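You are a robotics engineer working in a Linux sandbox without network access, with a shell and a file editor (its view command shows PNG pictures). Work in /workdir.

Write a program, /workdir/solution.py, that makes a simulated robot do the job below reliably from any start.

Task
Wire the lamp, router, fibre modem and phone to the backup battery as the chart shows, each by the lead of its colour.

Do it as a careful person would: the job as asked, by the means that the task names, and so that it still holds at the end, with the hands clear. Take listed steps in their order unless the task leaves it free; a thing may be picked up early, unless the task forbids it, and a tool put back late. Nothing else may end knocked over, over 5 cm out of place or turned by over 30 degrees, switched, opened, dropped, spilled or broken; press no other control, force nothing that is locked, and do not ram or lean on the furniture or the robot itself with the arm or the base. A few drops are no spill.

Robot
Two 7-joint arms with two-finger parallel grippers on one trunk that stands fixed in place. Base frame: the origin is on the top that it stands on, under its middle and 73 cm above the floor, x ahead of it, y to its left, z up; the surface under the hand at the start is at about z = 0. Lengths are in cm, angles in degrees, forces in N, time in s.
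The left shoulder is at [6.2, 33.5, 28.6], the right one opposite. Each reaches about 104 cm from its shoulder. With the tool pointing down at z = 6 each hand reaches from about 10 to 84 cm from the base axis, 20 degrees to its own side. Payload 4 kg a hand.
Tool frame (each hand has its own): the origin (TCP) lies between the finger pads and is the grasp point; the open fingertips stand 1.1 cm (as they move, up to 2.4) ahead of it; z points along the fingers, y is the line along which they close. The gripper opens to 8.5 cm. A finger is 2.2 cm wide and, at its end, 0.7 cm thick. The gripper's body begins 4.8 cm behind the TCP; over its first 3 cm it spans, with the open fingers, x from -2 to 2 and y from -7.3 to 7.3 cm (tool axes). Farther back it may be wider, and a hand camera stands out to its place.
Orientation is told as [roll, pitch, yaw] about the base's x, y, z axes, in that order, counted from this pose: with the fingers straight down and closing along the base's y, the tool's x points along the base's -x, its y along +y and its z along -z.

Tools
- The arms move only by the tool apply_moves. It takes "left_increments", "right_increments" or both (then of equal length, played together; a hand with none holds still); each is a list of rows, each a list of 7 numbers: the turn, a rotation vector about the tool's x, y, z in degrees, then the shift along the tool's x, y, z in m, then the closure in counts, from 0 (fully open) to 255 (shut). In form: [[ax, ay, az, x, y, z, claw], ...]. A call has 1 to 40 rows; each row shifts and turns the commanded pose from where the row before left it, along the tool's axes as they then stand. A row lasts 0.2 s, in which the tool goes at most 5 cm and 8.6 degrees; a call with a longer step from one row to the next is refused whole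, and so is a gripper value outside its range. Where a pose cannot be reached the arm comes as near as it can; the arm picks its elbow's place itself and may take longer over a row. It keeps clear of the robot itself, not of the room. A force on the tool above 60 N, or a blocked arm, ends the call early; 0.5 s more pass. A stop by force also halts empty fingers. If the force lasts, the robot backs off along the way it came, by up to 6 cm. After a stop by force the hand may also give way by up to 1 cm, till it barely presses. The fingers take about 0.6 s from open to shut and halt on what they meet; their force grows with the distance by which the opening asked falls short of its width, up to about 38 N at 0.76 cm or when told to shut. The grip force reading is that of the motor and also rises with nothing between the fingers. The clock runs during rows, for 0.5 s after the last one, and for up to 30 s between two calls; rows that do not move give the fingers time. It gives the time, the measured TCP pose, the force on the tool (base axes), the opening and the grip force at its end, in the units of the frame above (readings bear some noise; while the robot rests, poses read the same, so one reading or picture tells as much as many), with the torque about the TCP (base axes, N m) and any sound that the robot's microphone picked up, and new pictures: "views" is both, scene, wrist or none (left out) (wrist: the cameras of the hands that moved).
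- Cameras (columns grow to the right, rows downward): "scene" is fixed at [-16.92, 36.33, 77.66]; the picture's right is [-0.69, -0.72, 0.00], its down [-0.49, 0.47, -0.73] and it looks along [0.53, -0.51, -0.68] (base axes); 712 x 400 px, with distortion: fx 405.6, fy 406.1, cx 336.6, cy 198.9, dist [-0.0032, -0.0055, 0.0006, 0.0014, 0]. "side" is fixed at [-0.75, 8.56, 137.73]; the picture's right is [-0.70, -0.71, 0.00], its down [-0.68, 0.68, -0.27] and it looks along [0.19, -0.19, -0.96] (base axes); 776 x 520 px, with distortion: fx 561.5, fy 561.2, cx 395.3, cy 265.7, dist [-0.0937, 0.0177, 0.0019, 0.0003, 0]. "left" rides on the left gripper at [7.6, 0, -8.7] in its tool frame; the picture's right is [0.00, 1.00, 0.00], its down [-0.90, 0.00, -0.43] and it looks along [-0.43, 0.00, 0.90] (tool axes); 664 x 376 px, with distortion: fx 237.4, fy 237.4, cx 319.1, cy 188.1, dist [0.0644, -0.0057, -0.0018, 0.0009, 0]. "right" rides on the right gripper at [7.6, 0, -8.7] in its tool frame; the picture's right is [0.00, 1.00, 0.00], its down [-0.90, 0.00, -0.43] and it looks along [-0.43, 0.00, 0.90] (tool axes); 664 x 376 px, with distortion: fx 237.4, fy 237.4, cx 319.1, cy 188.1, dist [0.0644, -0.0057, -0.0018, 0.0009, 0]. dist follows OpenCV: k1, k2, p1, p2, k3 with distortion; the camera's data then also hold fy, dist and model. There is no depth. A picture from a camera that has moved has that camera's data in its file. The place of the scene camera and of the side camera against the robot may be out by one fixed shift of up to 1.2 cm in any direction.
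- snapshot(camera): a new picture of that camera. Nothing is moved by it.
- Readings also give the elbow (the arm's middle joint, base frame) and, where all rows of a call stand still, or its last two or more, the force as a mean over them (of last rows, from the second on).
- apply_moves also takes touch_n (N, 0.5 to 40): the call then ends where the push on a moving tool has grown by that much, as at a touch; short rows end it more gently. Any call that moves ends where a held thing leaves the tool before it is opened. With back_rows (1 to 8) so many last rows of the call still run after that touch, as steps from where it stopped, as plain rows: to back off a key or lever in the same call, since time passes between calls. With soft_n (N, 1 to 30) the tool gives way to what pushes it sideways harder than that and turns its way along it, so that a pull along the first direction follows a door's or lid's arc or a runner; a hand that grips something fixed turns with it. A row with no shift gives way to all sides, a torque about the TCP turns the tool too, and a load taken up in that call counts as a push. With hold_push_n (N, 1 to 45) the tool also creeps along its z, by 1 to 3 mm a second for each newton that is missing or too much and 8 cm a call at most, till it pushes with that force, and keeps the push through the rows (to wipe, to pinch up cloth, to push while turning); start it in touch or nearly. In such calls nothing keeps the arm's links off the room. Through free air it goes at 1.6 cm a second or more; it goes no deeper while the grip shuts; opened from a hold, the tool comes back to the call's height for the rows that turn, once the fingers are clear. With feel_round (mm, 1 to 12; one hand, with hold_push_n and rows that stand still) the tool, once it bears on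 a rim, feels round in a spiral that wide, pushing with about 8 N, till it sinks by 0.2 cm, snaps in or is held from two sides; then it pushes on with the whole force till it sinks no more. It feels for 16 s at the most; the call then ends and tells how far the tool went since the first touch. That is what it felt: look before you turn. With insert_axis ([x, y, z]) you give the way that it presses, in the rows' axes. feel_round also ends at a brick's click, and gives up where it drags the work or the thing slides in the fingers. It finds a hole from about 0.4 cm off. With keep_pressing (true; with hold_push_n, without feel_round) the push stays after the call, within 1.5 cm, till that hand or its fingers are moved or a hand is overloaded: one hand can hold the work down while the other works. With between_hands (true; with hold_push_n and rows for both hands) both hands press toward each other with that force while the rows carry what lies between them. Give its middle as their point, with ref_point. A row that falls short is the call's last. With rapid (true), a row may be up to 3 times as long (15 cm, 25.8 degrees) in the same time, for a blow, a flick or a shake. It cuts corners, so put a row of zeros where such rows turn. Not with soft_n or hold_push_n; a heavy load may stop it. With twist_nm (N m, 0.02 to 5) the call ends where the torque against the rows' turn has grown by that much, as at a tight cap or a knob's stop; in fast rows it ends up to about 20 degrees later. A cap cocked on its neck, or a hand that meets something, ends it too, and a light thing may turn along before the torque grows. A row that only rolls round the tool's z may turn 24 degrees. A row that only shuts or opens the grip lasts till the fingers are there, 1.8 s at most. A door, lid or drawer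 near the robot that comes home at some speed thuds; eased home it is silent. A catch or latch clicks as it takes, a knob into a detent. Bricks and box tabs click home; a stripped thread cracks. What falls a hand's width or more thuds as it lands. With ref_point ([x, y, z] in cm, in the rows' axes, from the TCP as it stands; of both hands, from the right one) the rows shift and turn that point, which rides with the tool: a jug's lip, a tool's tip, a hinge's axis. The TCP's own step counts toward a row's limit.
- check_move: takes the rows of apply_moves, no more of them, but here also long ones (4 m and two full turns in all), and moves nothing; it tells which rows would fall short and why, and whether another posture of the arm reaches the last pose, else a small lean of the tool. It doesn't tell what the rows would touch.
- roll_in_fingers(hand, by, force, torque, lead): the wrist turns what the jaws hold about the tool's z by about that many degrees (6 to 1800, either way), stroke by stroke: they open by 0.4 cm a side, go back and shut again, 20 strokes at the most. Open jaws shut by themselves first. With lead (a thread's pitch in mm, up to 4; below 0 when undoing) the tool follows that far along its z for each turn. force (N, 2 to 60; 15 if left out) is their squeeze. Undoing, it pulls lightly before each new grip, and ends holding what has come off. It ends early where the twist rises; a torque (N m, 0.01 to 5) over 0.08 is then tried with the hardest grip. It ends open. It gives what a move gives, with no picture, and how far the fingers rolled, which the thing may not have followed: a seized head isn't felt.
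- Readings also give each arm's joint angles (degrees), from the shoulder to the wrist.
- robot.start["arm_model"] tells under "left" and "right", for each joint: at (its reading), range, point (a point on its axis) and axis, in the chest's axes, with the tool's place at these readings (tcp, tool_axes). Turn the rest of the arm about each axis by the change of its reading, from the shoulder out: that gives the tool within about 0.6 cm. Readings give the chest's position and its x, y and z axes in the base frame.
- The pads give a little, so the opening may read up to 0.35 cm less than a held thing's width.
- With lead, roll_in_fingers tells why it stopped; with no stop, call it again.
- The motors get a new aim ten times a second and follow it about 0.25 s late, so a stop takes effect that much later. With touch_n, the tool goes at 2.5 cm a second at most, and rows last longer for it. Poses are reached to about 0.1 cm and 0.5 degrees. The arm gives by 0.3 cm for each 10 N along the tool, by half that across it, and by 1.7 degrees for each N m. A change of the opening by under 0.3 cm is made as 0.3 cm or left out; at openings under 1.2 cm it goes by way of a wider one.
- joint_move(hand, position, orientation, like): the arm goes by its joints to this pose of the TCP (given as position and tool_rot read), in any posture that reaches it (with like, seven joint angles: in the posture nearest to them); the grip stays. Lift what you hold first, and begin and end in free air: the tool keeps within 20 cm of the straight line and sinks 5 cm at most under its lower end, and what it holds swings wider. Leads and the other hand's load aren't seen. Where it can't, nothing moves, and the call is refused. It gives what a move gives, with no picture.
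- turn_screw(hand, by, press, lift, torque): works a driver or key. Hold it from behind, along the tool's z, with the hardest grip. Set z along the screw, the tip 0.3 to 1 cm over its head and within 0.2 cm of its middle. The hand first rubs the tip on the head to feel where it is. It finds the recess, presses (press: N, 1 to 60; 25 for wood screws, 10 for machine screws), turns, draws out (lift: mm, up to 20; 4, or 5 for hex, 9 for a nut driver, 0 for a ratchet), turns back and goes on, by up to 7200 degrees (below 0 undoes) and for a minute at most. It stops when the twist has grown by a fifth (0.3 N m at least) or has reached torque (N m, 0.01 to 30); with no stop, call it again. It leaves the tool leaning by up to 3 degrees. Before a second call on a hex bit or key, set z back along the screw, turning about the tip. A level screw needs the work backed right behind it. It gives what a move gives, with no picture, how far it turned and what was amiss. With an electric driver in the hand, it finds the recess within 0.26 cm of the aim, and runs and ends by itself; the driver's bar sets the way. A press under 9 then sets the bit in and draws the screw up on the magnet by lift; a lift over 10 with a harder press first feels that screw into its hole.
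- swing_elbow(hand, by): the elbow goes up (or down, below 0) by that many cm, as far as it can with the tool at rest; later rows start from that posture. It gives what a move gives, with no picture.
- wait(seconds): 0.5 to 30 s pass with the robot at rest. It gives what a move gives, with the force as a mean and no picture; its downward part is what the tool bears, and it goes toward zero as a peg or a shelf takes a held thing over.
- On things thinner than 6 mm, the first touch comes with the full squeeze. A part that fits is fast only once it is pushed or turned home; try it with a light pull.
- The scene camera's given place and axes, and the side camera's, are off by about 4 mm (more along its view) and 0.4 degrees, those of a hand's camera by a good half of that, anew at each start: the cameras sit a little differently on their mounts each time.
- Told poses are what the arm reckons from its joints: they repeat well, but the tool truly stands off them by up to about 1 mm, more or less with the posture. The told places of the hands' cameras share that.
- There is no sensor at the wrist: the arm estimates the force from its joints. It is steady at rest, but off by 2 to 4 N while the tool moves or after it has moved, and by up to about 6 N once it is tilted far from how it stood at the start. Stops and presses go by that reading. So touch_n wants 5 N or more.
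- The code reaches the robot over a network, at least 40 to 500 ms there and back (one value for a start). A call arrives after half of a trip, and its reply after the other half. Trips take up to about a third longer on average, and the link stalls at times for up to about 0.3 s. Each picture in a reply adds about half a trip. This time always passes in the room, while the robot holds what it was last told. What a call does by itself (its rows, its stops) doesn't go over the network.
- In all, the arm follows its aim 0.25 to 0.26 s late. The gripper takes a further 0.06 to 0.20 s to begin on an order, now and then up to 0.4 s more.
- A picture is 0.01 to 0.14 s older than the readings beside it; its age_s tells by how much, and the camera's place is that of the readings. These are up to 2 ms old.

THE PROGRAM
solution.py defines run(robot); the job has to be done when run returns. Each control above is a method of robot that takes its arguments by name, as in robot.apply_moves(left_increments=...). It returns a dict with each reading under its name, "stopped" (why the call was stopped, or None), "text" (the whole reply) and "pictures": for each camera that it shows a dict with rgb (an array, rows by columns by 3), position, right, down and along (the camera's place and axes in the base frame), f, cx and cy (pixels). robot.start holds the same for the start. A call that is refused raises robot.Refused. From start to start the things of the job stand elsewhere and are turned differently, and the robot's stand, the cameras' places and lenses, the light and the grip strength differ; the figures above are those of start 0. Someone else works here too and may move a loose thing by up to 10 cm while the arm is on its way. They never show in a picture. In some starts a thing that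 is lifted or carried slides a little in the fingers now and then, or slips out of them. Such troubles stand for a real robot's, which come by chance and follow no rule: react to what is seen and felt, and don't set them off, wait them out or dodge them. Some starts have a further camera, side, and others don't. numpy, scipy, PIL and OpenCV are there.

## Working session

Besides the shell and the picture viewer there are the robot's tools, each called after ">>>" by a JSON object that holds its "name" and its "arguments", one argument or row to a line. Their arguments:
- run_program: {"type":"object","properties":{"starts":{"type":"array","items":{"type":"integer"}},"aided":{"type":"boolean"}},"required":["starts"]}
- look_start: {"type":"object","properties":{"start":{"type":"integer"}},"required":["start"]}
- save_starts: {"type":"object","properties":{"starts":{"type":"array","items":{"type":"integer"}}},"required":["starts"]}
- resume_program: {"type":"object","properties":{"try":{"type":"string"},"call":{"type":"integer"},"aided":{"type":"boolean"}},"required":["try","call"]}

Start 0 reads:
t: 0.0
left_position: [54.02, 5.97, 30.64]
left_tool_rot: [0.0, 0.0, 0.0]
left_force: [0.0, 0.0, 0.0]
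left_torque: [0.0, 0.0, 0.0]
left_width: 8.51
left_grip_force: 0.1
left_joint angles: [18.2, 36.3, -23.5, 58.3, 13.7, 87.8, 142.0]
left_elbow: [29.7, 25.8, 62.6]
right_position: [45.81, -47.65, 38.07]
right_tool_rot: [0.0, 0.0, 0.0]
right_force: [0.0, 0.0, 0.0]
right_torque: [0.0, 0.0, 0.0]
right_width: 8.51
right_grip_force: 0.1
right_joint angles: [18.0, 19.9, 57.5, 76.6, -16.7, 92.3, -142.9]
right_elbow: [20.39, -29.2, 68.0]
chest position: [0.0, -0.0, 28.59]
chest axes: [[1.0, 0.0, 0.0], [0.0, 1.0, 0.0], [0.0, 0.0, 1.0]]
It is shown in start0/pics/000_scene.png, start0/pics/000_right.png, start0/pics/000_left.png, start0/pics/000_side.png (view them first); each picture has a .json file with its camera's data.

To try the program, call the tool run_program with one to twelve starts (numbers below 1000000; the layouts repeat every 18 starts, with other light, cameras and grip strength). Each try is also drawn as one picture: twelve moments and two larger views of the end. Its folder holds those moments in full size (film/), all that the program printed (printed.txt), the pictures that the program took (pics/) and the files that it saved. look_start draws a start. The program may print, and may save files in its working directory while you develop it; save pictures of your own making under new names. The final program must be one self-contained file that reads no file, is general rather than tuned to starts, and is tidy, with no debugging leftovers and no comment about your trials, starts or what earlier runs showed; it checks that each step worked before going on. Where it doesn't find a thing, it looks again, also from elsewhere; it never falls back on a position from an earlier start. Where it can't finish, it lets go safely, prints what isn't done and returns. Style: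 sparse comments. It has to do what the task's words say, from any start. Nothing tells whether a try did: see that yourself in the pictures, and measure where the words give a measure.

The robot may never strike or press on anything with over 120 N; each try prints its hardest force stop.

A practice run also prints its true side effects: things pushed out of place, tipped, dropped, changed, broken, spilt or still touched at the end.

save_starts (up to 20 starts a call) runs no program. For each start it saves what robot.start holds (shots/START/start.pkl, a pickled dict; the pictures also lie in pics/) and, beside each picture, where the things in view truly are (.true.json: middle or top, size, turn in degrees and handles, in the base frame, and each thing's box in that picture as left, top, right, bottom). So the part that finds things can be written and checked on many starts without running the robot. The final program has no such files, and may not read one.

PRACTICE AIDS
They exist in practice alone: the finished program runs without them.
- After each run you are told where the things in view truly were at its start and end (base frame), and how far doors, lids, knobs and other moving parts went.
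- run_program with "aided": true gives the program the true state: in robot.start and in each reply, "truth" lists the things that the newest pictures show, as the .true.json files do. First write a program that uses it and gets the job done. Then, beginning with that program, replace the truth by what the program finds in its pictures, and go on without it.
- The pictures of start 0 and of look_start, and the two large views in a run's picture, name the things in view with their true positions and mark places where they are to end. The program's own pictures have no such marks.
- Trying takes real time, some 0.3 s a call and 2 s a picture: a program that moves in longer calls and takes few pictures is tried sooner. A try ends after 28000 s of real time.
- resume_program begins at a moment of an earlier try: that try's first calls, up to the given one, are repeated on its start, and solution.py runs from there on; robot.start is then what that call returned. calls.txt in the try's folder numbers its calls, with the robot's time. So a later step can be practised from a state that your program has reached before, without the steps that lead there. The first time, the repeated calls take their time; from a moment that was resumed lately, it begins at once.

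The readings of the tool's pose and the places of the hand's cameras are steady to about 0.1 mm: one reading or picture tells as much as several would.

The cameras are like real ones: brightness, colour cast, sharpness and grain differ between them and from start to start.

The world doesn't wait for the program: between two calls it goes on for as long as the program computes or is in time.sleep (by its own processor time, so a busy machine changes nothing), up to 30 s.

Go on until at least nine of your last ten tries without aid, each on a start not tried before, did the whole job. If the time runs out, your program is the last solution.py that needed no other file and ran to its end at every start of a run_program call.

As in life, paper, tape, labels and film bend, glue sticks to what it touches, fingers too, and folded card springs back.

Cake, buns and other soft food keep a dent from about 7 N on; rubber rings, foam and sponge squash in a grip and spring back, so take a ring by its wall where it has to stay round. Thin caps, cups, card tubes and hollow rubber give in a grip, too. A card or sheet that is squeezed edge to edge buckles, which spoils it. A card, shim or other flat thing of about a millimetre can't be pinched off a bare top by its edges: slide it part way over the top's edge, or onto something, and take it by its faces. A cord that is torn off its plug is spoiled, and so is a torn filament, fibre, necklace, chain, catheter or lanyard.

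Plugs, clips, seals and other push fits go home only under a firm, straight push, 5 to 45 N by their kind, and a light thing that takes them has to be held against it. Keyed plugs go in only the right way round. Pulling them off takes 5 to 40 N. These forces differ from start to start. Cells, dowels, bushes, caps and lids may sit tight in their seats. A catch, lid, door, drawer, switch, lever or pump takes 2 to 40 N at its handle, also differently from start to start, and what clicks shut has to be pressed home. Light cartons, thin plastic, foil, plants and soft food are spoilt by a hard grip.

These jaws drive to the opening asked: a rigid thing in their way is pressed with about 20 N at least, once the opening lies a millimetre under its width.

```bash
cd /workdir; ls -laR . | head -50; cat start0/pics/*.json; nproc; python3 -V
```

```text
.:
total 16
drwxr-xr-x  4 agent agent 4096 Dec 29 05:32 .
drwxr-xr-x 22 root  root  4096 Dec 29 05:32 ..
drwxr-xr-x  2 agent agent 4096 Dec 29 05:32 pics
drwxr-xr-x  3 agent agent 4096 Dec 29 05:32 start0

./pics:
total 8
drwxr-xr-x 2 agent agent 4096 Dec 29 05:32 .
drwxr-xr-x 4 agent agent 4096 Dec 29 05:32 ..

./start0:
total 12
drwxr-xr-x 3 agent agent 4096 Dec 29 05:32 .
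drwxr-xr-x 4 agent agent 4096 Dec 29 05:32 ..
drwxr-xr-x 2 agent agent 4096 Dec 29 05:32 pics

./start0/pics:
total 1816
drwxr-xr-x 2 agent agent   4096 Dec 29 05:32 .
drwxr-xr-x 3 agent agent   4096 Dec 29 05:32 ..
-rw-r--r-- 1 agent agent    271 Jan  1  1970 000_left.json
-rw-r--r-- 1 agent agent 362922 Jan  1  1970 000_left.png
-rw-r--r-- 1 agent agent    270 Jan  1  1970 000_right.json
-rw-r--r-- 1 agent agent 383824 Jan  1  1970 000_right.png
-rw-r--r-- 1 agent agent    275 Jan  1  1970 000_scene.json
-rw-r--r-- 1 agent agent 413526 Jan  1  1970 000_scene.png
-rw-r--r-- 1 agent agent    274 Jan  1  1970 000_side.json
-rw-r--r-- 1 agent agent 670404 Jan  1  1970 000_side.png
{"position": [46.47, 5.93, 39.3], "right": [0.0003, 1.0, -0.0001], "down": [0.9025, -0.0003, 0.4307], "along": [0.4307, -0.0002, -0.9025], "f": 237.4, "cx": 319.1, "cy": 188.1, "fy": 237.4, "dist": [0.0644, -0.0057, -0.0018, 0.0009, 0], "model": "radial", "age_s": 0.048}{"position": [38.2, -47.66, 46.79], "right": [0.0006, 1.0, -0.0001], "down": [0.9024, -0.0005, 0.431], "along": [0.431, -0.0003, -0.9024], "f": 237.4, "cx": 319.1, "cy": 188.1, "fy": 237.4, "dist": [0.0644, -0.0057, -0.0018, 0.0009, 0], "model": "radial", "age_s": 0.05}{"position": [-16.92, 36.33, 77.66], "right": [-0.6916, -0.7223, 0.0], "down": [-0.4924, 0.4715, -0.7316], "along": [0.5284, -0.506, -0.6817], "f": 405.6, "cx": 336.6, "cy": 198.9, "fy": 406.1, "dist": [-0.0032, -0.0055, 0.0006, 0.0014, 0], "model": "radial", "age_s": 0.053}{"position": [-0.75, 8.56, 137.73], "right": [-0.7046, -0.7096, 0.0], "down": [-0.6833, 0.6784, -0.2699], "along": [0.1916, -0.1902, -0.9629], "f": 561.5, "cx": 395.3, "cy": 265.7, "fy": 561.2, "dist": [-0.0937, 0.0177, 0.0019, 0.0003, 0], "model": "radial", "age_s": 0.038}2
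Python 3.13.15
```

View /workdir/start0/pics/000_scene.png

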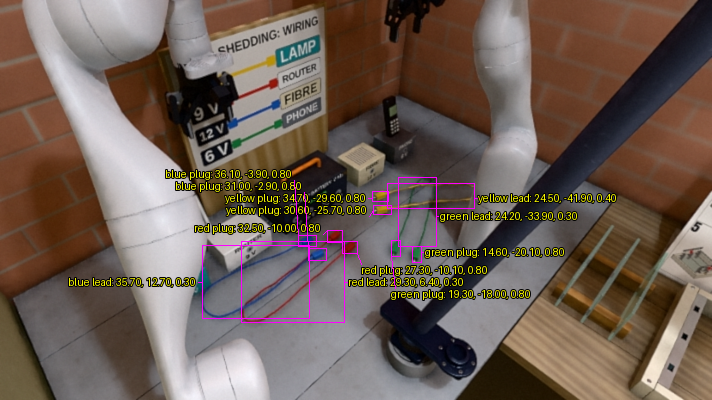

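View /workdir/start0/pics/000_side.png

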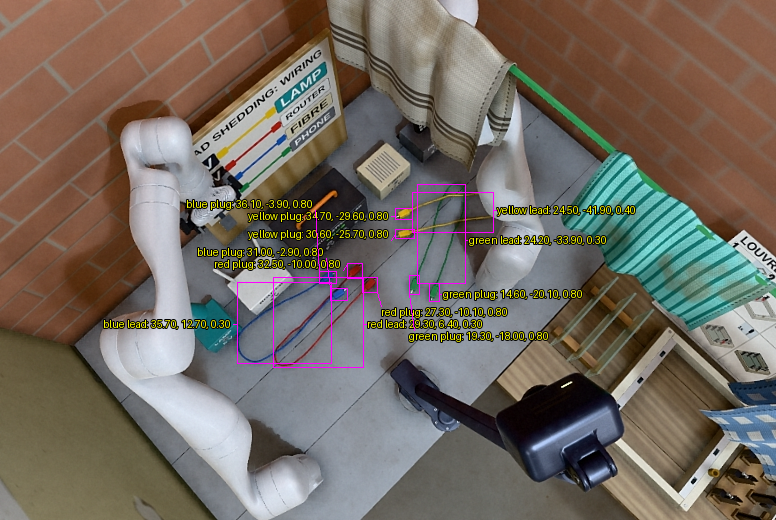

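View /workdir/start0/pics/000_left.png

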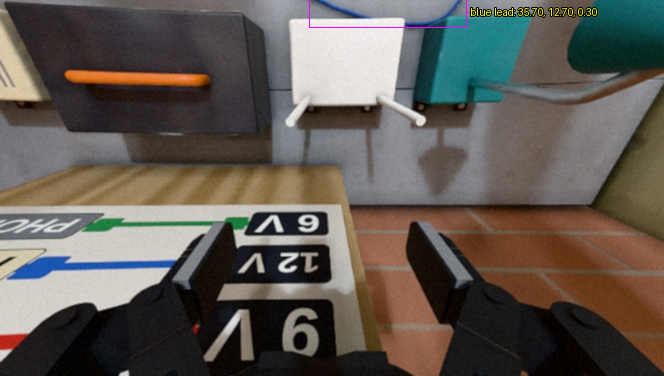

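View /workdir/start0/pics/000_right.png

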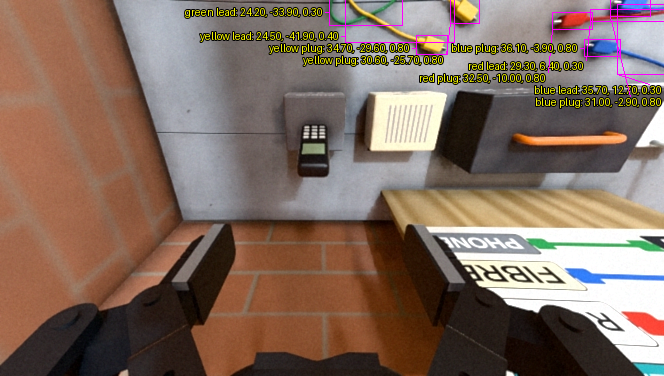

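>>> {"name": "save_starts", "arguments": {
  "starts": [0,1,2,3,4,5,6,7,8,9,10,11,12,13,14,15,16,17]
}}

```text
shots/0: start.pkl, pics/000_scene.true.json, pics/000_right.true.json, pics/000_left.true.json, pics/000_side.true.json
shots/1: start.pkl, pics/000_scene.true.json, pics/000_right.true.json, pics/000_left.true.json
shots/2: start.pkl, pics/000_scene.true.json, pics/000_right.true.json, pics/000_left.true.json, pics/000_side.true.json
shots/3: start.pkl, pics/000_scene.true.json, pics/000_right.true.json, pics/000_left.true.json, pics/000_side.true.json
shots/4: start.pkl, pics/000_scene.true.json, pics/000_right.true.json, pics/000_left.true.json, pics/000_side.true.json
shots/5: start.pkl, pics/000_scene.true.json, pics/000_right.true.json, pics/000_left.true.json
shots/6: start.pkl, pics/000_scene.true.json, pics/000_right.true.json, pics/000_left.true.json, pics/000_side.true.json
shots/7: start.pkl, pics/000_scene.true.json, pics/000_right.true.json, pics/000_left.true.json, pics/000_side.true.json
shots/8: start.pkl, pics/000_scene.true.json, pics/000_right.true.json, pics/000_left.true.json
shots/9: start.pkl, pics/000_scene.true.json, pics/000_right.true.json, pics/000_left.true.json, pics/000_side.true.json
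shots/10: start.pkl, pics/000_scene.true.json, pics/000_right.true.json, pics/000_left.true.json
shots/11: start.pkl, pics/000_scene.true.json, pics/000_right.true.json, pics/000_left.true.json, pics/000_side.true.json
shots/12: start.pkl, pics/000_scene.true.json, pics/000_right.true.json, pics/000_left.true.json, pics/000_side.true.json
shots/13: start.pkl, pics/000_scene.true.json, pics/000_right.true.json, pics/000_left.true.json, pics/000_side.true.json
shots/14: start.pkl, pics/000_scene.true.json, pics/000_right.true.json, pics/000_left.true.json, pics/000_side.true.json
shots/15: start.pkl, pics/000_scene.true.json, pics/000_right.true.json, pics/000_left.true.json, pics/000_side.true.json
shots/16: start.pkl, pics/000_scene.true.json, pics/000_right.true.json, pics/000_left.true.json, pics/000_side.true.json
shots/17: start.pkl, pics/000_scene.true.json, pics/000_right.true.json, pics/000_left.true.json
```

```bash
cd /workdir; ls -R shots/0; cat shots/0/pics/000_scene.true.json; echo; cat shots/0/pics/000_left.true.json; python3 -c "
import pickle
s=pickle.load(open('shots/0/start.pkl','rb'))
for k,v in s.items():
    if k=='pictures':
        for c,p in v.items(): print(c,{a:(b if a!='rgb' else b.shape) for a,b in p.items()})
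    else: print(k,v)
"; pip list 2>/dev/null; free -g
```

```text
shots/0:
pics
start.pkl

shots/0/pics:
000_left.json
000_left.png
000_left.true.json
000_right.json
000_right.png
000_right.true.json
000_scene.json
000_scene.png
000_scene.true.json
000_side.json
000_side.png
000_side.true.json
{"time_s": 0.0, "things": [{"name": "yellow lead", "centre": [24.5, -41.9, 0.4], "corners": [[29.5, -27.7, 0.8], [15.7, -50.7, 0.2], [19.9, -52.3, 0.2], [34.0, -31.8, 0.8]], "top_z": 0.8, "box": [387, 183, 474, 208]}, {"name": "yellow plug", "centre": [30.6, -25.7, 0.8], "size": [1.6, 1.6, 5.0], "yaw": -118.0, "tilt": 90, "foot_top_z": [0.0, 1.6], "box": [373, 205, 391, 214]}, {"name": "yellow plug", "centre": [34.7, -29.6, 0.8], "size": [1.6, 1.6, 5.0], "yaw": -106.0, "tilt": 90, "foot_top_z": [0.0, 1.6], "box": [372, 191, 388, 201]}, {"name": "red lead", "centre": [29.3, 6.4, 0.3], "corners": [[31.1, 18.7, 0.2], [27.6, 19.0, 0.2], [27.2, -7.9, 0.8], [32.4, -7.7, 0.8]], "top_z": 0.8, "box": [241, 241, 344, 322]}, {"name": "red plug", "centre": [27.3, -10.1, 0.8], "size": [1.6, 1.6, 5.0], "yaw": 94.0, "tilt": 90, "foot_top_z": [0.0, 1.6], "box": [342, 241, 357, 253]}, {"name": "red plug", "centre": [32.5, -10.0, 0.8], "size": [1.6, 1.6, 5.0], "yaw": 84.0, "tilt": 90, "foot_top_z": [0.0, 1.6], "box": [327, 230, 342, 242]}, {"name": "blue lead", "centre": [35.7, 12.7, 0.3], "corners": [[33.7, 23.7, 0.3], [31.4, -0.7, 0.8], [36.5, -1.7, 0.8], [40.6, 22.3, 0.2]], "top_z": 0.8, "box": [202, 245, 309, 318]}, {"name": "blue plug", "centre": [31.0, -2.9, 0.8], "size": [1.6, 1.6, 5.0], "yaw": -147.0, "tilt": 90, "foot_top_z": [0.0, 1.6], "box": [308, 248, 326, 260]}, {"name": "blue plug", "centre": [36.1, -3.9, 0.8], "size": [1.6, 1.6, 5.0], "yaw": 68.0, "tilt": 90, "foot_top_z": [0.0, 1.6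], "box": [298, 235, 316, 246]}, {"name": "green lead", "centre": [24.2, -33.9, 0.3], "corners": [[20.3, -20.0, 0.8], [15.6, -22.2, 0.8], [29.2, -46.0, 0.7], [31.4, -44.7, 0.4]], "top_z": 0.8, "box": [398, 177, 436, 246]}, {"name": "green plug", "centre": [14.6, -20.1, 0.8], "size": [1.6, 1.6, 5.0], "yaw": 146.0, "tilt": 90, "foot_top_z": [0.0, 1.6], "box": [412, 246, 421, 262]}, {"name": "green plug", "centre": [19.3, -18.0, 0.8], "size": [1.6, 1.6, 5.0], "yaw": 171.0, "tilt": 90, "foot_top_z": [0.0, 1.6], "box": [391, 240, 400, 256]}]}
{"time_s": 0.0, "things": [{"name": "yellow lead", "centre": [24.5, -41.9, 0.4], "corners": [[29.5, -27.7, 0.8], [15.7, -50.7, 0.2], [19.9, -52.3, 0.2], [34.0, -31.8, 0.8]], "top_z": 0.8}, {"name": "yellow plug", "centre": [30.6, -25.7, 0.8], "size": [1.6, 1.6, 5.0], "yaw": -118.0, "tilt": 90, "foot_top_z": [0.0, 1.6]}, {"name": "yellow plug", "centre": [34.7, -29.6, 0.8], "size": [1.6, 1.6, 5.0], "yaw": -106.0, "tilt": 90, "foot_top_z": [0.0, 1.6]}, {"name": "red lead", "centre": [29.3, 6.4, 0.3], "corners": [[31.1, 18.7, 0.2], [27.6, 19.0, 0.2], [27.2, -7.9, 0.8], [32.4, -7.7, 0.8]], "top_z": 0.8}, {"name": "red plug", "centre": [27.3, -10.1, 0.8], "size": [1.6, 1.6, 5.0], "yaw": 94.0, "tilt": 90, "foot_top_z": [0.0, 1.6]}, {"name": "red plug", "centre": [32.5, -10.0, 0.8], "size": [1.6, 1.6, 5.0], "yaw": 84.0, "tilt": 90, "foot_top_z": [0.0, 1.6]}, {"name": "blue lead", "centre": [35.7, 12.7, 0.3], "corners": [[33.7, 23.7, 0.3], [31.4, -0.7, 0.8], [36.5, -1.7, 0.8], [40.6, 22.3, 0.2]], "top_z": 0.8, "box": [309, -6, 466, 27]}, {"name": "blue plug", "centre": [31.0, -2.9, 0.8], "size": [1.6, 1.6, 5.0], "yaw": -147.0, "tilt": 90, "foot_top_z": [0.0, 1.6]}, {"name": "blue plug", "centre": [36.1, -3.9, 0.8], "size": [1.6, 1.6, 5.0], "yaw":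 68.0, "tilt": 90, "foot_top_z": [0.0, 1.6]}, {"name": "green lead", "centre": [24.2, -33.9, 0.3], "corners": [[20.3, -20.0, 0.8], [15.6, -22.2, 0.8], [29.2, -46.0, 0.7], [31.4, -44.7, 0.4]], "top_z": 0.8}, {"name": "green plug", "centre": [14.6, -20.1, 0.8], "size": [1.6, 1.6, 5.0], "yaw": 146.0, "tilt": 90, "foot_top_z": [0.0, 1.6]}, {"name": "green plug", "centre": [19.3, -18.0, 0.8], "size": [1.6, 1.6, 5.0], "yaw": 171.0, "tilt": 90, "foot_top_z": [0.0, 1.6]}]}stopped None
text t: 0.0
left_position: [54.02, 5.97, 30.64]
left_tool_rot: [0.0, 0.0, 0.0]
left_force: [0.0, 0.0, 0.0]
left_torque: [0.0, 0.0, 0.0]
left_width: 8.51
left_grip_force: 0.1
left_joint angles: [18.2, 36.3, -23.5, 58.3, 13.7, 87.8, 142.0]
left_elbow: [29.7, 25.8, 62.6]
right_position: [45.81, -47.65, 38.07]
right_tool_rot: [0.0, 0.0, 0.0]
right_force: [0.0, 0.0, 0.0]
right_torque: [0.0, 0.0, 0.0]
right_width: 8.51
right_grip_force: 0.1
right_joint angles: [18.0, 19.9, 57.5, 76.6, -16.7, 92.3, -142.9]
right_elbow: [20.39, -29.2, 68.0]
chest position: [0.0, -0.0, 28.59]
chest axes: [[1.0, 0.0, 0.0], [0.0, 1.0, 0.0], [0.0, 0.0, 1.0]]
t 0.0
left_position [54.02, 5.97, 30.64]
left_tool_rot [0.0, 0.0, 0.0]
left_force [0.0, 0.0, 0.0]
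left_torque [0.0, 0.0, 0.0]
left_width 8.51
left_grip_force 0.1
left_joint angles [18.2, 36.3, -23.5, 58.3, 13.7, 87.8, 142.0]
left_elbow [29.7, 25.8, 62.6]
right_position [45.81, -47.65, 38.07]
right_tool_rot [0.0, 0.0, 0.0]
right_force [0.0, 0.0, 0.0]
right_torque [0.0, 0.0, 0.0]
right_width 8.51
right_grip_force 0.1
right_joint angles [18.0, 19.9, 57.5, 76.6, -16.7, 92.3, -142.9]
right_elbow [20.39, -29.2, 68.0]
chest position [0.0, -0.0, 28.59]
chest axes [[1.0, 0.0, 0.0], [0.0, 1.0, 0.0], [0.0, 0.0, 1.0]]
scene {'position': array([-16.92,  36.33,  77.66]), 'right': array([-0.6916, -0.7223,  0.    ]), 'down': array([-0.4924,  0.4715, -0.7316]), 'along': array([ 0.5284, -0.506 , -0.6817]), 'f': 405.6, 'cx': 336.6, 'cy': 198.9, 'fy': 406.1, 'dist': array([-0.0032, -0.0055,  0.0006,  0.0014,  0.    ]), 'model': 'radial', 'age_s': 0.053, 'rgb': (400, 712, 3)}
right {'position': array([ 38.2 , -47.66,  46.79]), 'right': array([ 6.e-04,  1.e+00, -1.e-04]), 'down': array([ 9.024e-01, -5.000e-04,  4.310e-01]), 'along': array([ 4.310e-01, -3.000e-04, -9.024e-01]), 'f': 237.4, 'cx': 319.1, 'cy': 188.1, 'fy': 237.4, 'dist': array([ 0.0644, -0.0057, -0.0018,  0.0009,  0.    ]), 'model': 'radial', 'age_s': 0.05, 'rgb': (376, 664, 3)}
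left {'position': array([46.47,  5.93, 39.3 ]), 'right': array([ 3.e-04,  1.e+00, -1.e-04]), 'down': array([ 9.025e-01, -3.000e-04,  4.307e-01]), 'along': array([ 4.307e-01, -2.000e-04, -9.025e-01]), 'f': 237.4, 'cx': 319.1, 'cy': 188.1, 'fy': 237.4, 'dist': array([ 0.0644, -0.0057, -0.0018,  0.0009,  0.    ]), 'model': 'radial', 'age_s': 0.048, 'rgb': (376, 664, 3)}
side {'position': array([ -0.75,   8.56, 137.73]), 'right': array([-0.7046, -0.7096,  0.    ]), 'down': array([-0.6833,  0.6784, -0.2699]), 'along': array([ 0.1916, -0.1902, -0.9629]), 'f': 561.5, 'cx': 395.3, 'cy': 265.7, 'fy': 561.2, 'dist': array([-0.0937,  0.0177,  0.0019,  0.0003,  0.    ]), 'model': 'radial', 'age_s': 0.038, 'rgb': (520, 776, 3)}
arm_model {'left': {'at': [18.19, 36.33, -23.53, 58.25, 13.69, 87.8, 141.95], 'range': [[-175.0, 175.0], [-126.0, 126.0], [-175.0, 175.0], [2.0, 145.0], [-175.0, 175.0], [-117.0, 117.0], [-175.0, 175.0]], 'point': [[6.0, 33.0, -12.83], [6.17, 33.51, 0.0], [18.21, 30.23, 16.95], [29.67, 25.84, 34.05], [45.7, 12.52, 33.41], [54.03, 5.98, 33.0], [54.02, 5.96, 16.26]], 'axis': [[0.0, 0.0, -1.0], [0.3121, 0.95, 0.0], [0.5629, -0.1849, 0.8056], [0.5917, 0.7707, -0.2365], [0.787, -0.6158, -0.0381], [0.6162, 0.7876, 0.0], [0.0002, -0.0002, -1.0]], 'slides': [False, False, False, False, False, False, False], 'tcp': [54.02, 5.96, 2.05], 'tool_axes': [[-1.0, 0.0, -0.0002], [0.0, 1.0, -0.0002], [0.0002, -0.0002, -1.0]]}, 'right': {'at': [18.05, 19.93, 57.49, 76.58, -16.73, 92.28, -142.87], 'range': [[-175.0, 175.0], [-126.0, 126.0], [-175.0, 175.0], [2.0, 145.0], [-175.0, 175.0], [-117.0, 117.0], [-175.0, 175.0]], 'point': [[6.0, -33.0, -12.83], [6.17, -33.51, 0.0], [13.18, -31.9, 19.78], [20.37, -29.19, 39.38], [37.35, -41.28, 40.03], [45.8, -47.66, 40.45], [45.82, -47.64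, 23.7]], 'axis': [[0.0, 0.0, 1.0], [-0.3098, 0.9508, 0.0], [-0.3241, -0.1056, -0.9401], [0.5873, 0.7566, -0.2875], [-0.7966, 0.6032, -0.04], [0.6037, 0.7972, 0.0002], [-0.0003, 0.0, 1.0]], 'slides': [False, False, False, False, False, False, False], 'tcp': [45.82, -47.64, 9.5], 'tool_axes': [[-1.0, 0.0001, -0.0003], [0.0001, 1.0, 0.0], [0.0003, 0.0, -1.0]]}}
               total        used        free      shared  buff/cache   available
Mem:               3           0           3           0           0           3
Swap:              0           0           0
```

View /workdir/view/a.png

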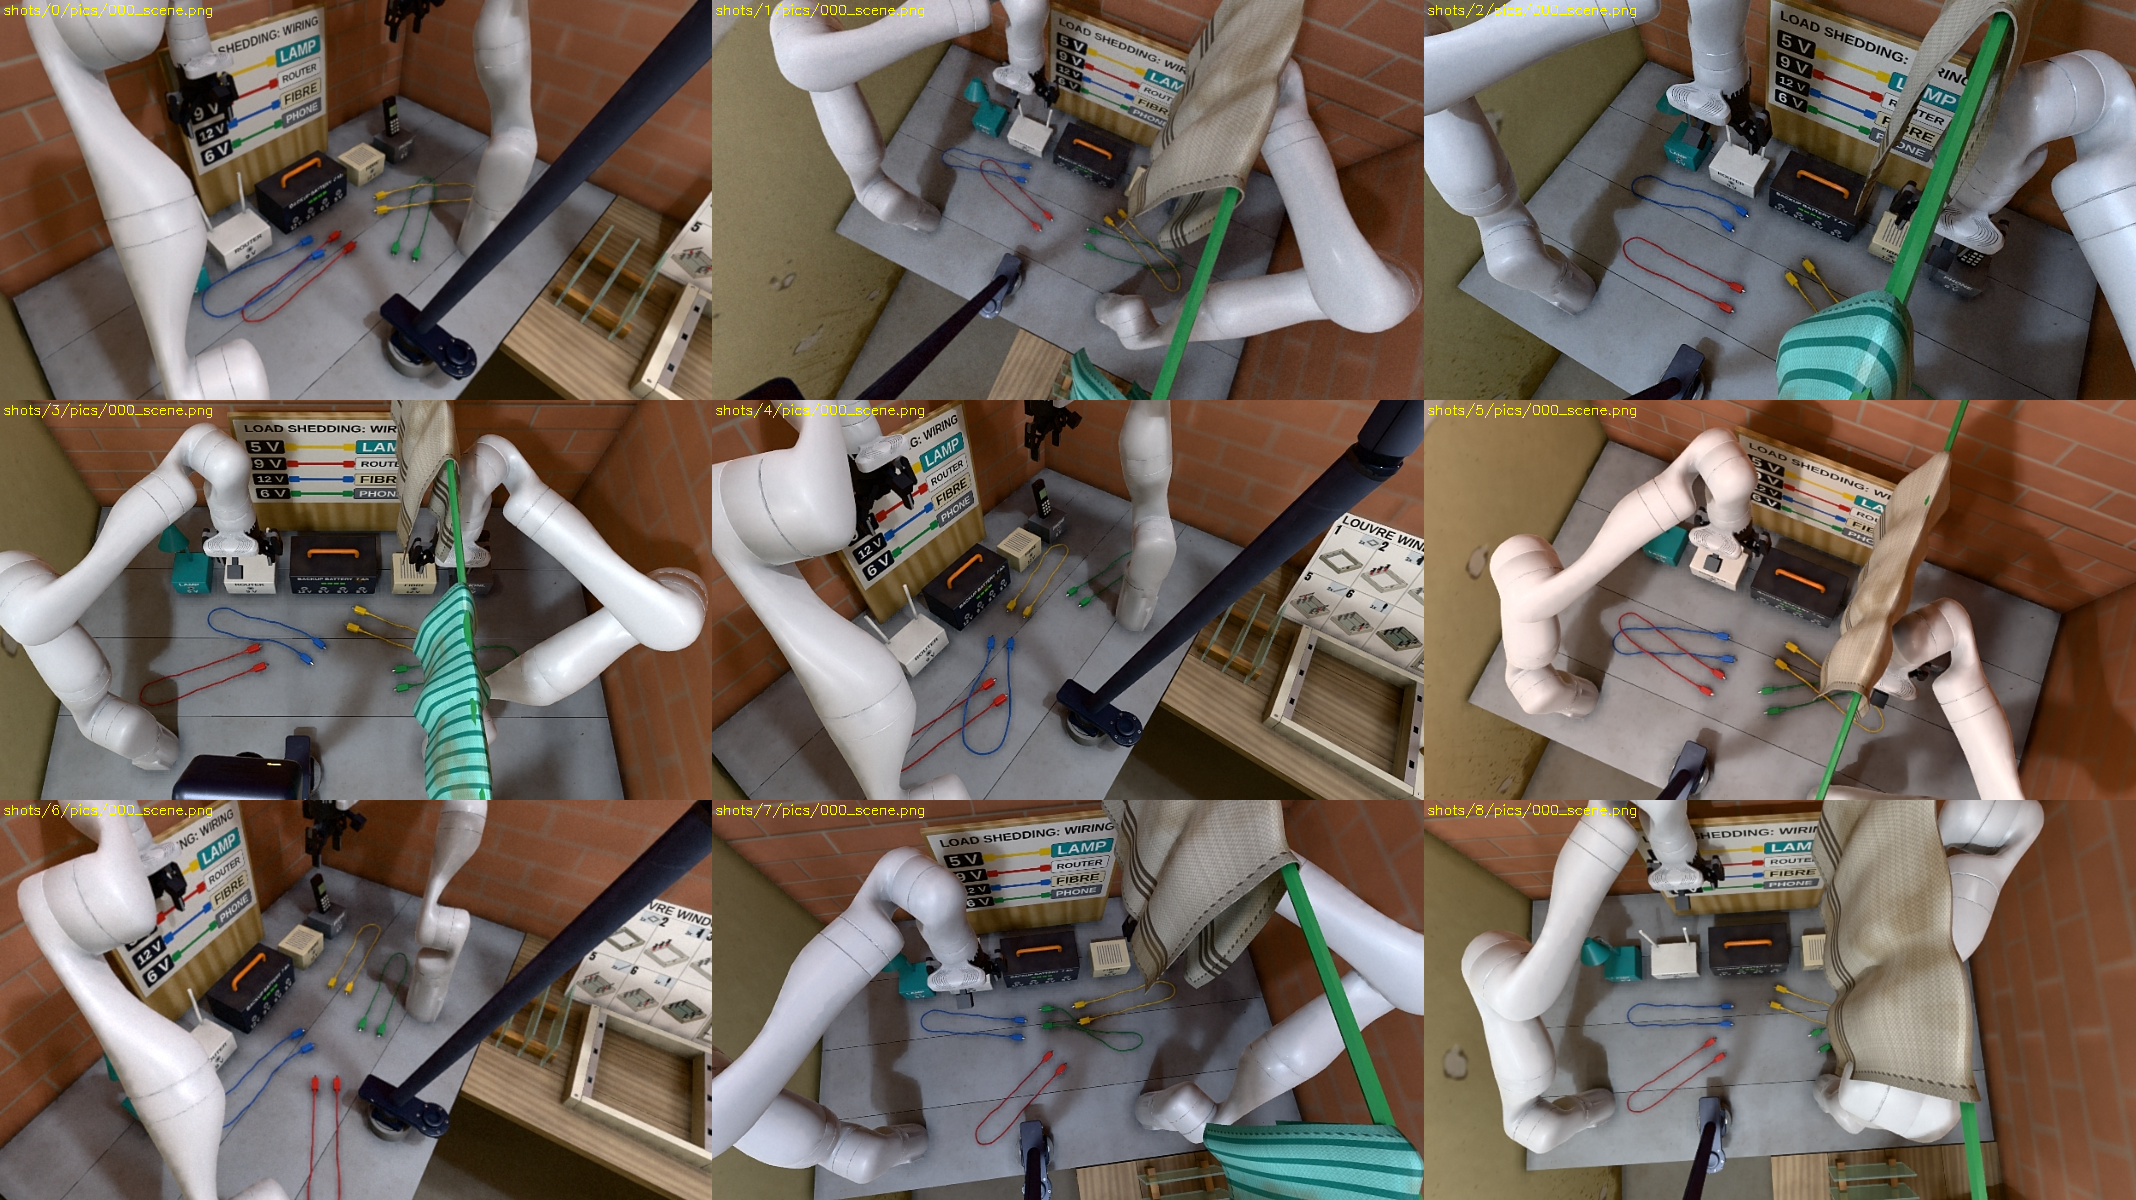

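View /workdir/view/b.png

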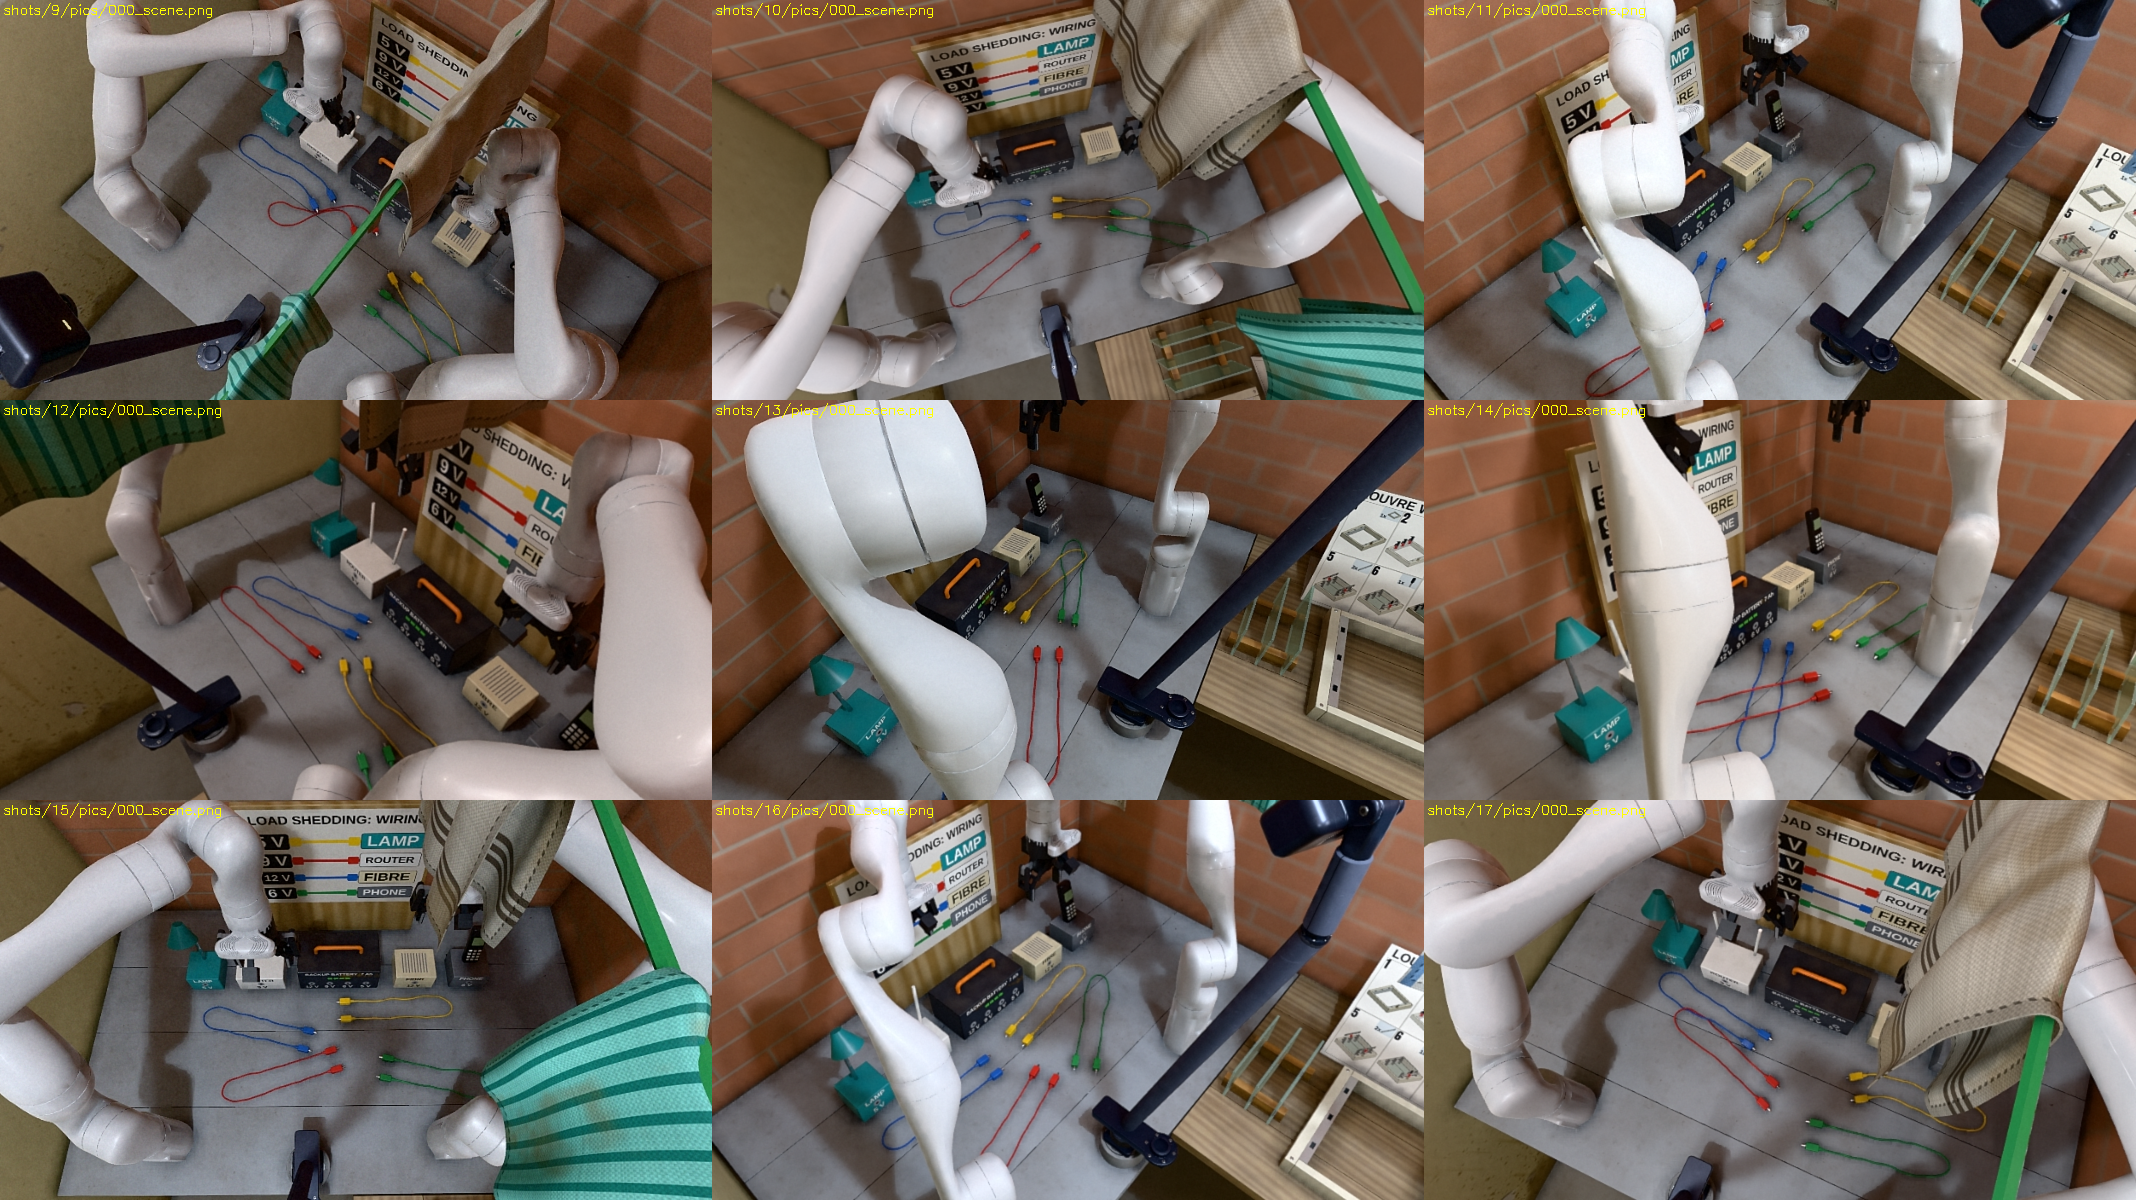

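```bash
cd /workdir; python3 - <<'E'
import json,pickle,glob
for s in range(18):
    st=pickle.load(open(f'shots/{s}/start.pkl','rb'))
    th={}
    for f in glob.glob(f'shots/{s}/pics/*.true.json'):
        for t in json.load(open(f))['things']:
            th[(t['name'],tuple(t['centre']))]=t
    print(s,st['left_position'],st['right_position'],st['left_tool_rot'],st['right_tool_rot'],st['chest position'],st['arm_model']['left']['point'][0], {c:(p['rgb'].shape[:2],p['f']) for c,p in st['pictures'].items()})
    print('   ',' '.join(f"{k[0][0]}{k[1][0]:.0f},{k[1][1]:.0f},{k[1][2]}/{t.get('yaw'):.0f}" for k,t in sorted(th.items()) if 'plug' in k[0]), set(k[0] for k in th if 'plug' not in k[0] and 'lead' not in k[0]))
E
python3 dev/mont.py view/a.png 3 1 shots/{2,3,4,6,7,9}/pics/000_side.png
```

```text
0 [54.02, 5.97, 30.64] [45.81, -47.65, 38.07] [0.0, 0.0, 0.0] [0.0, 0.0, 0.0] [0.0, -0.0, 28.59] [6.0, 33.0, -12.83] {'scene': ((400, 712), 405.6), 'right': ((376, 664), 237.4), 'left': ((376, 664), 237.4), 'side': ((520, 776), 561.5)}
    b31,-3,0.8/-147 b36,-4,0.8/68 g15,-20,0.8/146 g19,-18,0.8/171 r27,-10,0.8/94 r32,-10,0.8/84 y31,-26,0.8/-118 y35,-30,0.8/-106 set()
1 [44.55, 11.29, 32.73] [46.42, -28.28, 31.32] [0.0, 0.0, 0.0] [0.0, 0.0, 0.0] [-0.0, 0.0, 28.58] [6.0, 33.0, -12.83] {'scene': ((400, 712), 323.7), 'right': ((376, 664), 237.4), 'left': ((376, 664), 237.4)}
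    b31,10,0.8/-67 b36,11,0.8/106 g21,-20,0.8/146 g26,-19,0.8/152 r19,-1,0.8/132 r24,-3,0.8/84 y31,-22,0.8/-108 y35,-25,0.8/-97 set()
2 [37.05, 6.54, 40.45] [35.84, -28.79, 39.92] [0.0, 0.0, 0.0] [0.0, 0.0, 0.0] [0.0, 0.0, 28.58] [6.0, 33.0, -12.83] {'scene': ((400, 712), 440.9), 'right': ((376, 664), 237.4), 'left': ((376, 664), 237.4), 'side': ((520, 776), 588.5)}
    b37,10,0.8/85 b42,9,0.8/89 g22,-25,0.8/49 g27,-26,0.8/92 r19,0,0.8/93 r24,0,0.8/90 y32,-10,0.8/-5 y36,-12,0.8/-7 set()
3 [36.45, 9.28, 37.74] [35.28, -29.46, 36.65] [0.0, 0.0, 0.0] [-0.1, -0.1, 0.0] [0.0, -0.0, 28.58] [6.0, 33.0, -12.83] {'scene': ((400, 712), 553.1), 'right': ((376, 664), 237.4), 'left': ((376, 664), 237.4), 'side': ((520, 776), 627.6)}
    b28,-1,0.8/60 b32,-4,0.8/63 g21,-25,0.8/94 g26,-24,0.8/-78 r26,11,0.8/112 r31,12,0.8/109 y37,-13,0.8/159 y41,-15,0.8/65 set()
4 [45.92, 2.63, 40.61] [42.96, -43.74, 33.21] [0.0, 0.0, 0.0] [0.0, 0.0, 0.0] [0.0, 0.01, 28.58] [6.0, 33.0, -12.83] {'scene': ((400, 712), 383.7), 'right': ((376, 664), 237.4), 'left': ((376, 664), 237.4), 'side': ((520, 776), 583.7)}
    b28,-6,0.8/144 b32,-4,0.8/108 g19,-29,0.8/53 g24,-31,0.8/73 r20,7,0.8/79 r25,6,0.8/75 y30,-17,0.8/127 y36,-16,0.8/92 set()
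5 [45.64, 5.98, 40.58] [35.75, -29.03, 35.86] [-0.1, -0.2, 0.0] [0.2, -0.1, 0.0] [-0.0, 0.01, 28.57] [6.0, 33.0, -12.83] {'scene': ((400, 712), 553.1), 'right': ((376, 664), 237.4), 'left': ((376, 664), 237.4)}
    b29,2,0.8/102 b34,6,0.8/123 g22,-13,0.8/154 g26,-10,0.8/146 r20,4,0.8/45 r25,3,0.8/-100 y33,-11,0.8/-102 y38,-12,0.8/-76 set()
6 [54.34, 0.25, 34.65] [39.0, -37.86, 33.81] [0.0, 0.0, 0.0] [0.0, 0.0, 0.0] [-0.0, 0.01, 28.57] [6.0, 33.0, -12.83] {'scene': ((400, 712), 390.4), 'right': ((376, 664), 237.4), 'left': ((376, 664), 237.4), 'side': ((520, 776), 462.6)}
    b26,-6,0.8/70 b30,-8,0.8/73 g12,-20,0.8/76 g17,-20,0.8/96 r14,-1,0.8/122 r19,2,0.8/119 y27,-28,0.8/126 y32,-28,0.8/91 set()
7 [36.95, 7.19, 35.88] [43.63, -32.34, 31.64] [-0.1, 0.0, 0.0] [0.3, 0.1, 0.3] [0.0, 0.0, 28.59] [6.0, 33.0, -12.83] {'scene': ((400, 712), 358.2), 'right': ((376, 664), 237.4), 'left': ((376, 664), 237.4), 'side': ((520, 776), 608.2)}
    b31,2,0.8/100 b36,0,0.8/95 g33,-8,0.8/78 g38,-8,0.8/62 r20,-10,0.8/131 r24,-6,0.8/128 y33,-19,0.8/135 y38,-18,0.8/91 set()
8 [54.31, -1.59, 34.19] [43.06, -41.49, 38.16] [0.0, 0.0, 0.0] [0.0, 0.0, 0.1] [-0.01, 0.0, 28.58] [6.0, 33.0, -12.83] {'scene': ((400, 712), 360.8), 'right': ((376, 664), 237.4), 'left': ((376, 664), 237.4)}
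    b27,-5,0.8/109 b32,-5,0.8/104 g18,-33,0.8/-64 g23,-31,0.8/-72 r17,-2,0.8/123 r22,0,0.8/120 y31,-19,0.8/103 y36,-21,0.8/70 set()
9 [44.89, 9.97, 30.06] [46.82, -27.61, 30.01] [0.0, 0.0, 0.0] [0.0, -0.1, 0.0] [0.01, -0.0, 28.59] [6.0, 33.0, -12.83] {'scene': ((400, 712), 553.1), 'right': ((376, 664), 237.4), 'left': ((376, 664), 237.4), 'side': ((520, 776), 503.7)}
    b36,7,0.8/59 b40,5,0.8/81 g23,-22,0.8/52 g28,-22,0.8/-88 r36,-6,0.8/41 r41,-9,0.8/66 y33,-21,0.8/47 y37,-26,0.8/-171 set()
10 [36.65, 8.35, 37.41] [35.44, -29.24, 39.05] [0.0, 0.0, -0.1] [0.0, 0.0, 0.0] [-0.0, -0.02, 28.59] [6.0, 33.0, -12.83] {'scene': ((400, 712), 336.8), 'right': ((376, 664), 237.4), 'left': ((376, 664), 237.4)}
    b35,2,0.8/70 b39,-1,0.8/77 g24,-25,0.8/45 g29,-27,0.8/-116 r24,-0,0.8/116 r29,2,0.8/113 y32,-9,0.8/69 y38,-11,0.8/82 set()
11 [36.33, 9.85, 39.07] [39.74, -23.17, 37.16] [0.0, 0.0, 0.0] [0.0, -0.1, 0.0] [0.02, 0.01, 28.58] [6.0, 33.0, -12.83] {'scene': ((400, 712), 553.1), 'right': ((376, 664), 237.4), 'left': ((376, 664), 237.4), 'side': ((520, 776), 420.9)}
    b35,-1,0.8/-133 b40,1,0.8/163 g26,-24,0.8/61 g32,-24,0.8/55 r25,12,0.8/73 r30,11,0.8/-51 y29,-9,0.8/109 y34,-10,0.8/77 set()
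12 [45.7, 5.28, 37.92] [44.31, -31.45, 29.69] [-0.2, 0.2, 0.1] [0.0, 0.0, 0.1] [0.0, -0.01, 28.58] [6.0, 33.0, -12.83] {'scene': ((400, 712), 470.0), 'right': ((376, 664), 237.4), 'left': ((376, 664), 237.4), 'side': ((520, 776), 604.7)}
    b36,2,0.8/137 b41,4,0.8/132 g20,-23,0.8/47 g25,-25,0.8/67 r22,2,0.8/102 r27,3,0.8/99 y30,-4,0.8/81 y34,-7,0.8/50 set()
13 [36.39, 9.47, 38.79] [36.46, -28.01, 40.5] [-0.1, 0.0, -0.1] [-0.1, 0.0, 0.1] [-0.02, -0.02, 28.57] [6.0, 33.0, -12.83] {'scene': ((400, 712), 421.5), 'right': ((376, 664), 237.4), 'left': ((376, 664), 237.4), 'side': ((520, 776), 617.0)}
    b32,8,0.8/145 b37,11,0.8/140 g22,-17,0.8/137 g25,-16,0.8/-118 r20,-6,0.8/119 r25,-3,0.8/116 y33,-12,0.8/165 y38,-12,0.8/89 set()
14 [45.78, 3.84, 39.09] [41.59, -48.96, 39.09] [0.0, 0.0, -0.1] [-0.1, -0.1, -0.1] [-0.0, -0.02, 28.6] [6.0, 33.0, -12.83] {'scene': ((400, 712), 465.8), 'right': ((376, 664), 237.4), 'left': ((376, 664), 237.4), 'side': ((520, 776), 399.7)}
    b33,-16,0.8/114 b37,-14,0.8/98 g16,-27,0.8/54 g21,-28,0.8/74 r20,-9,0.8/-118 r24,-11,0.8/-126 y27,-26,0.8/113 y32,-27,0.8/77 set()
15 [36.91, 7.15, 33.95] [46.24, -28.58, 34.82] [0.0, 0.0, 0.0] [0.1, -0.1, 0.0] [-0.0, 0.0, 28.59] [6.0, 33.0, -12.83] {'scene': ((400, 712), 389.5), 'right': ((376, 664), 237.4), 'left': ((376, 664), 237.4), 'side': ((520, 776), 650.4)}
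    b29,2,0.8/97 b34,1,0.8/92 g21,-19,0.8/56 g26,-20,0.8/75 r23,-7,0.8/109 r28,-5,0.8/106 y37,-9,0.8/120 y42,-9,0.8/85 set()
16 [53.89, 6.93, 32.26] [47.1, -27.13, 30.0] [0.0, 0.0, 0.0] [0.0, 0.0, -0.1] [-0.0, 0.0, 28.59] [6.0, 33.0, -12.83] {'scene': ((400, 712), 551.9), 'right': ((376, 664), 237.4), 'left': ((376, 664), 237.4), 'side': ((520, 776), 464.9)}
    b33,5,0.8/106 b38,5,0.8/101 g17,-13,0.8/98 g22,-10,0.8/118 r22,-2,0.8/106 r27,-1,0.8/103 y35,-7,0.8/126 y40,-6,0.8/91 set()
17 [45.67, 5.21, 39.4] [47.0, -27.43, 33.42] [0.0, 0.0, 0.0] [0.1, -0.1, -0.1] [-0.01, -0.01, 28.58] [6.0, 33.0, -12.83] {'scene': ((400, 712), 446.2), 'right': ((376, 664), 237.4), 'left': ((376, 664), 237.4)}
    b35,3,0.8/-103 b39,-0,0.8/81 g19,-20,0.8/77 g24,-19,0.8/97 r24,-6,0.8/100 r29,-6,0.8/-138 y34,-26,0.8/143 y38,-24,0.8/110 set()
```

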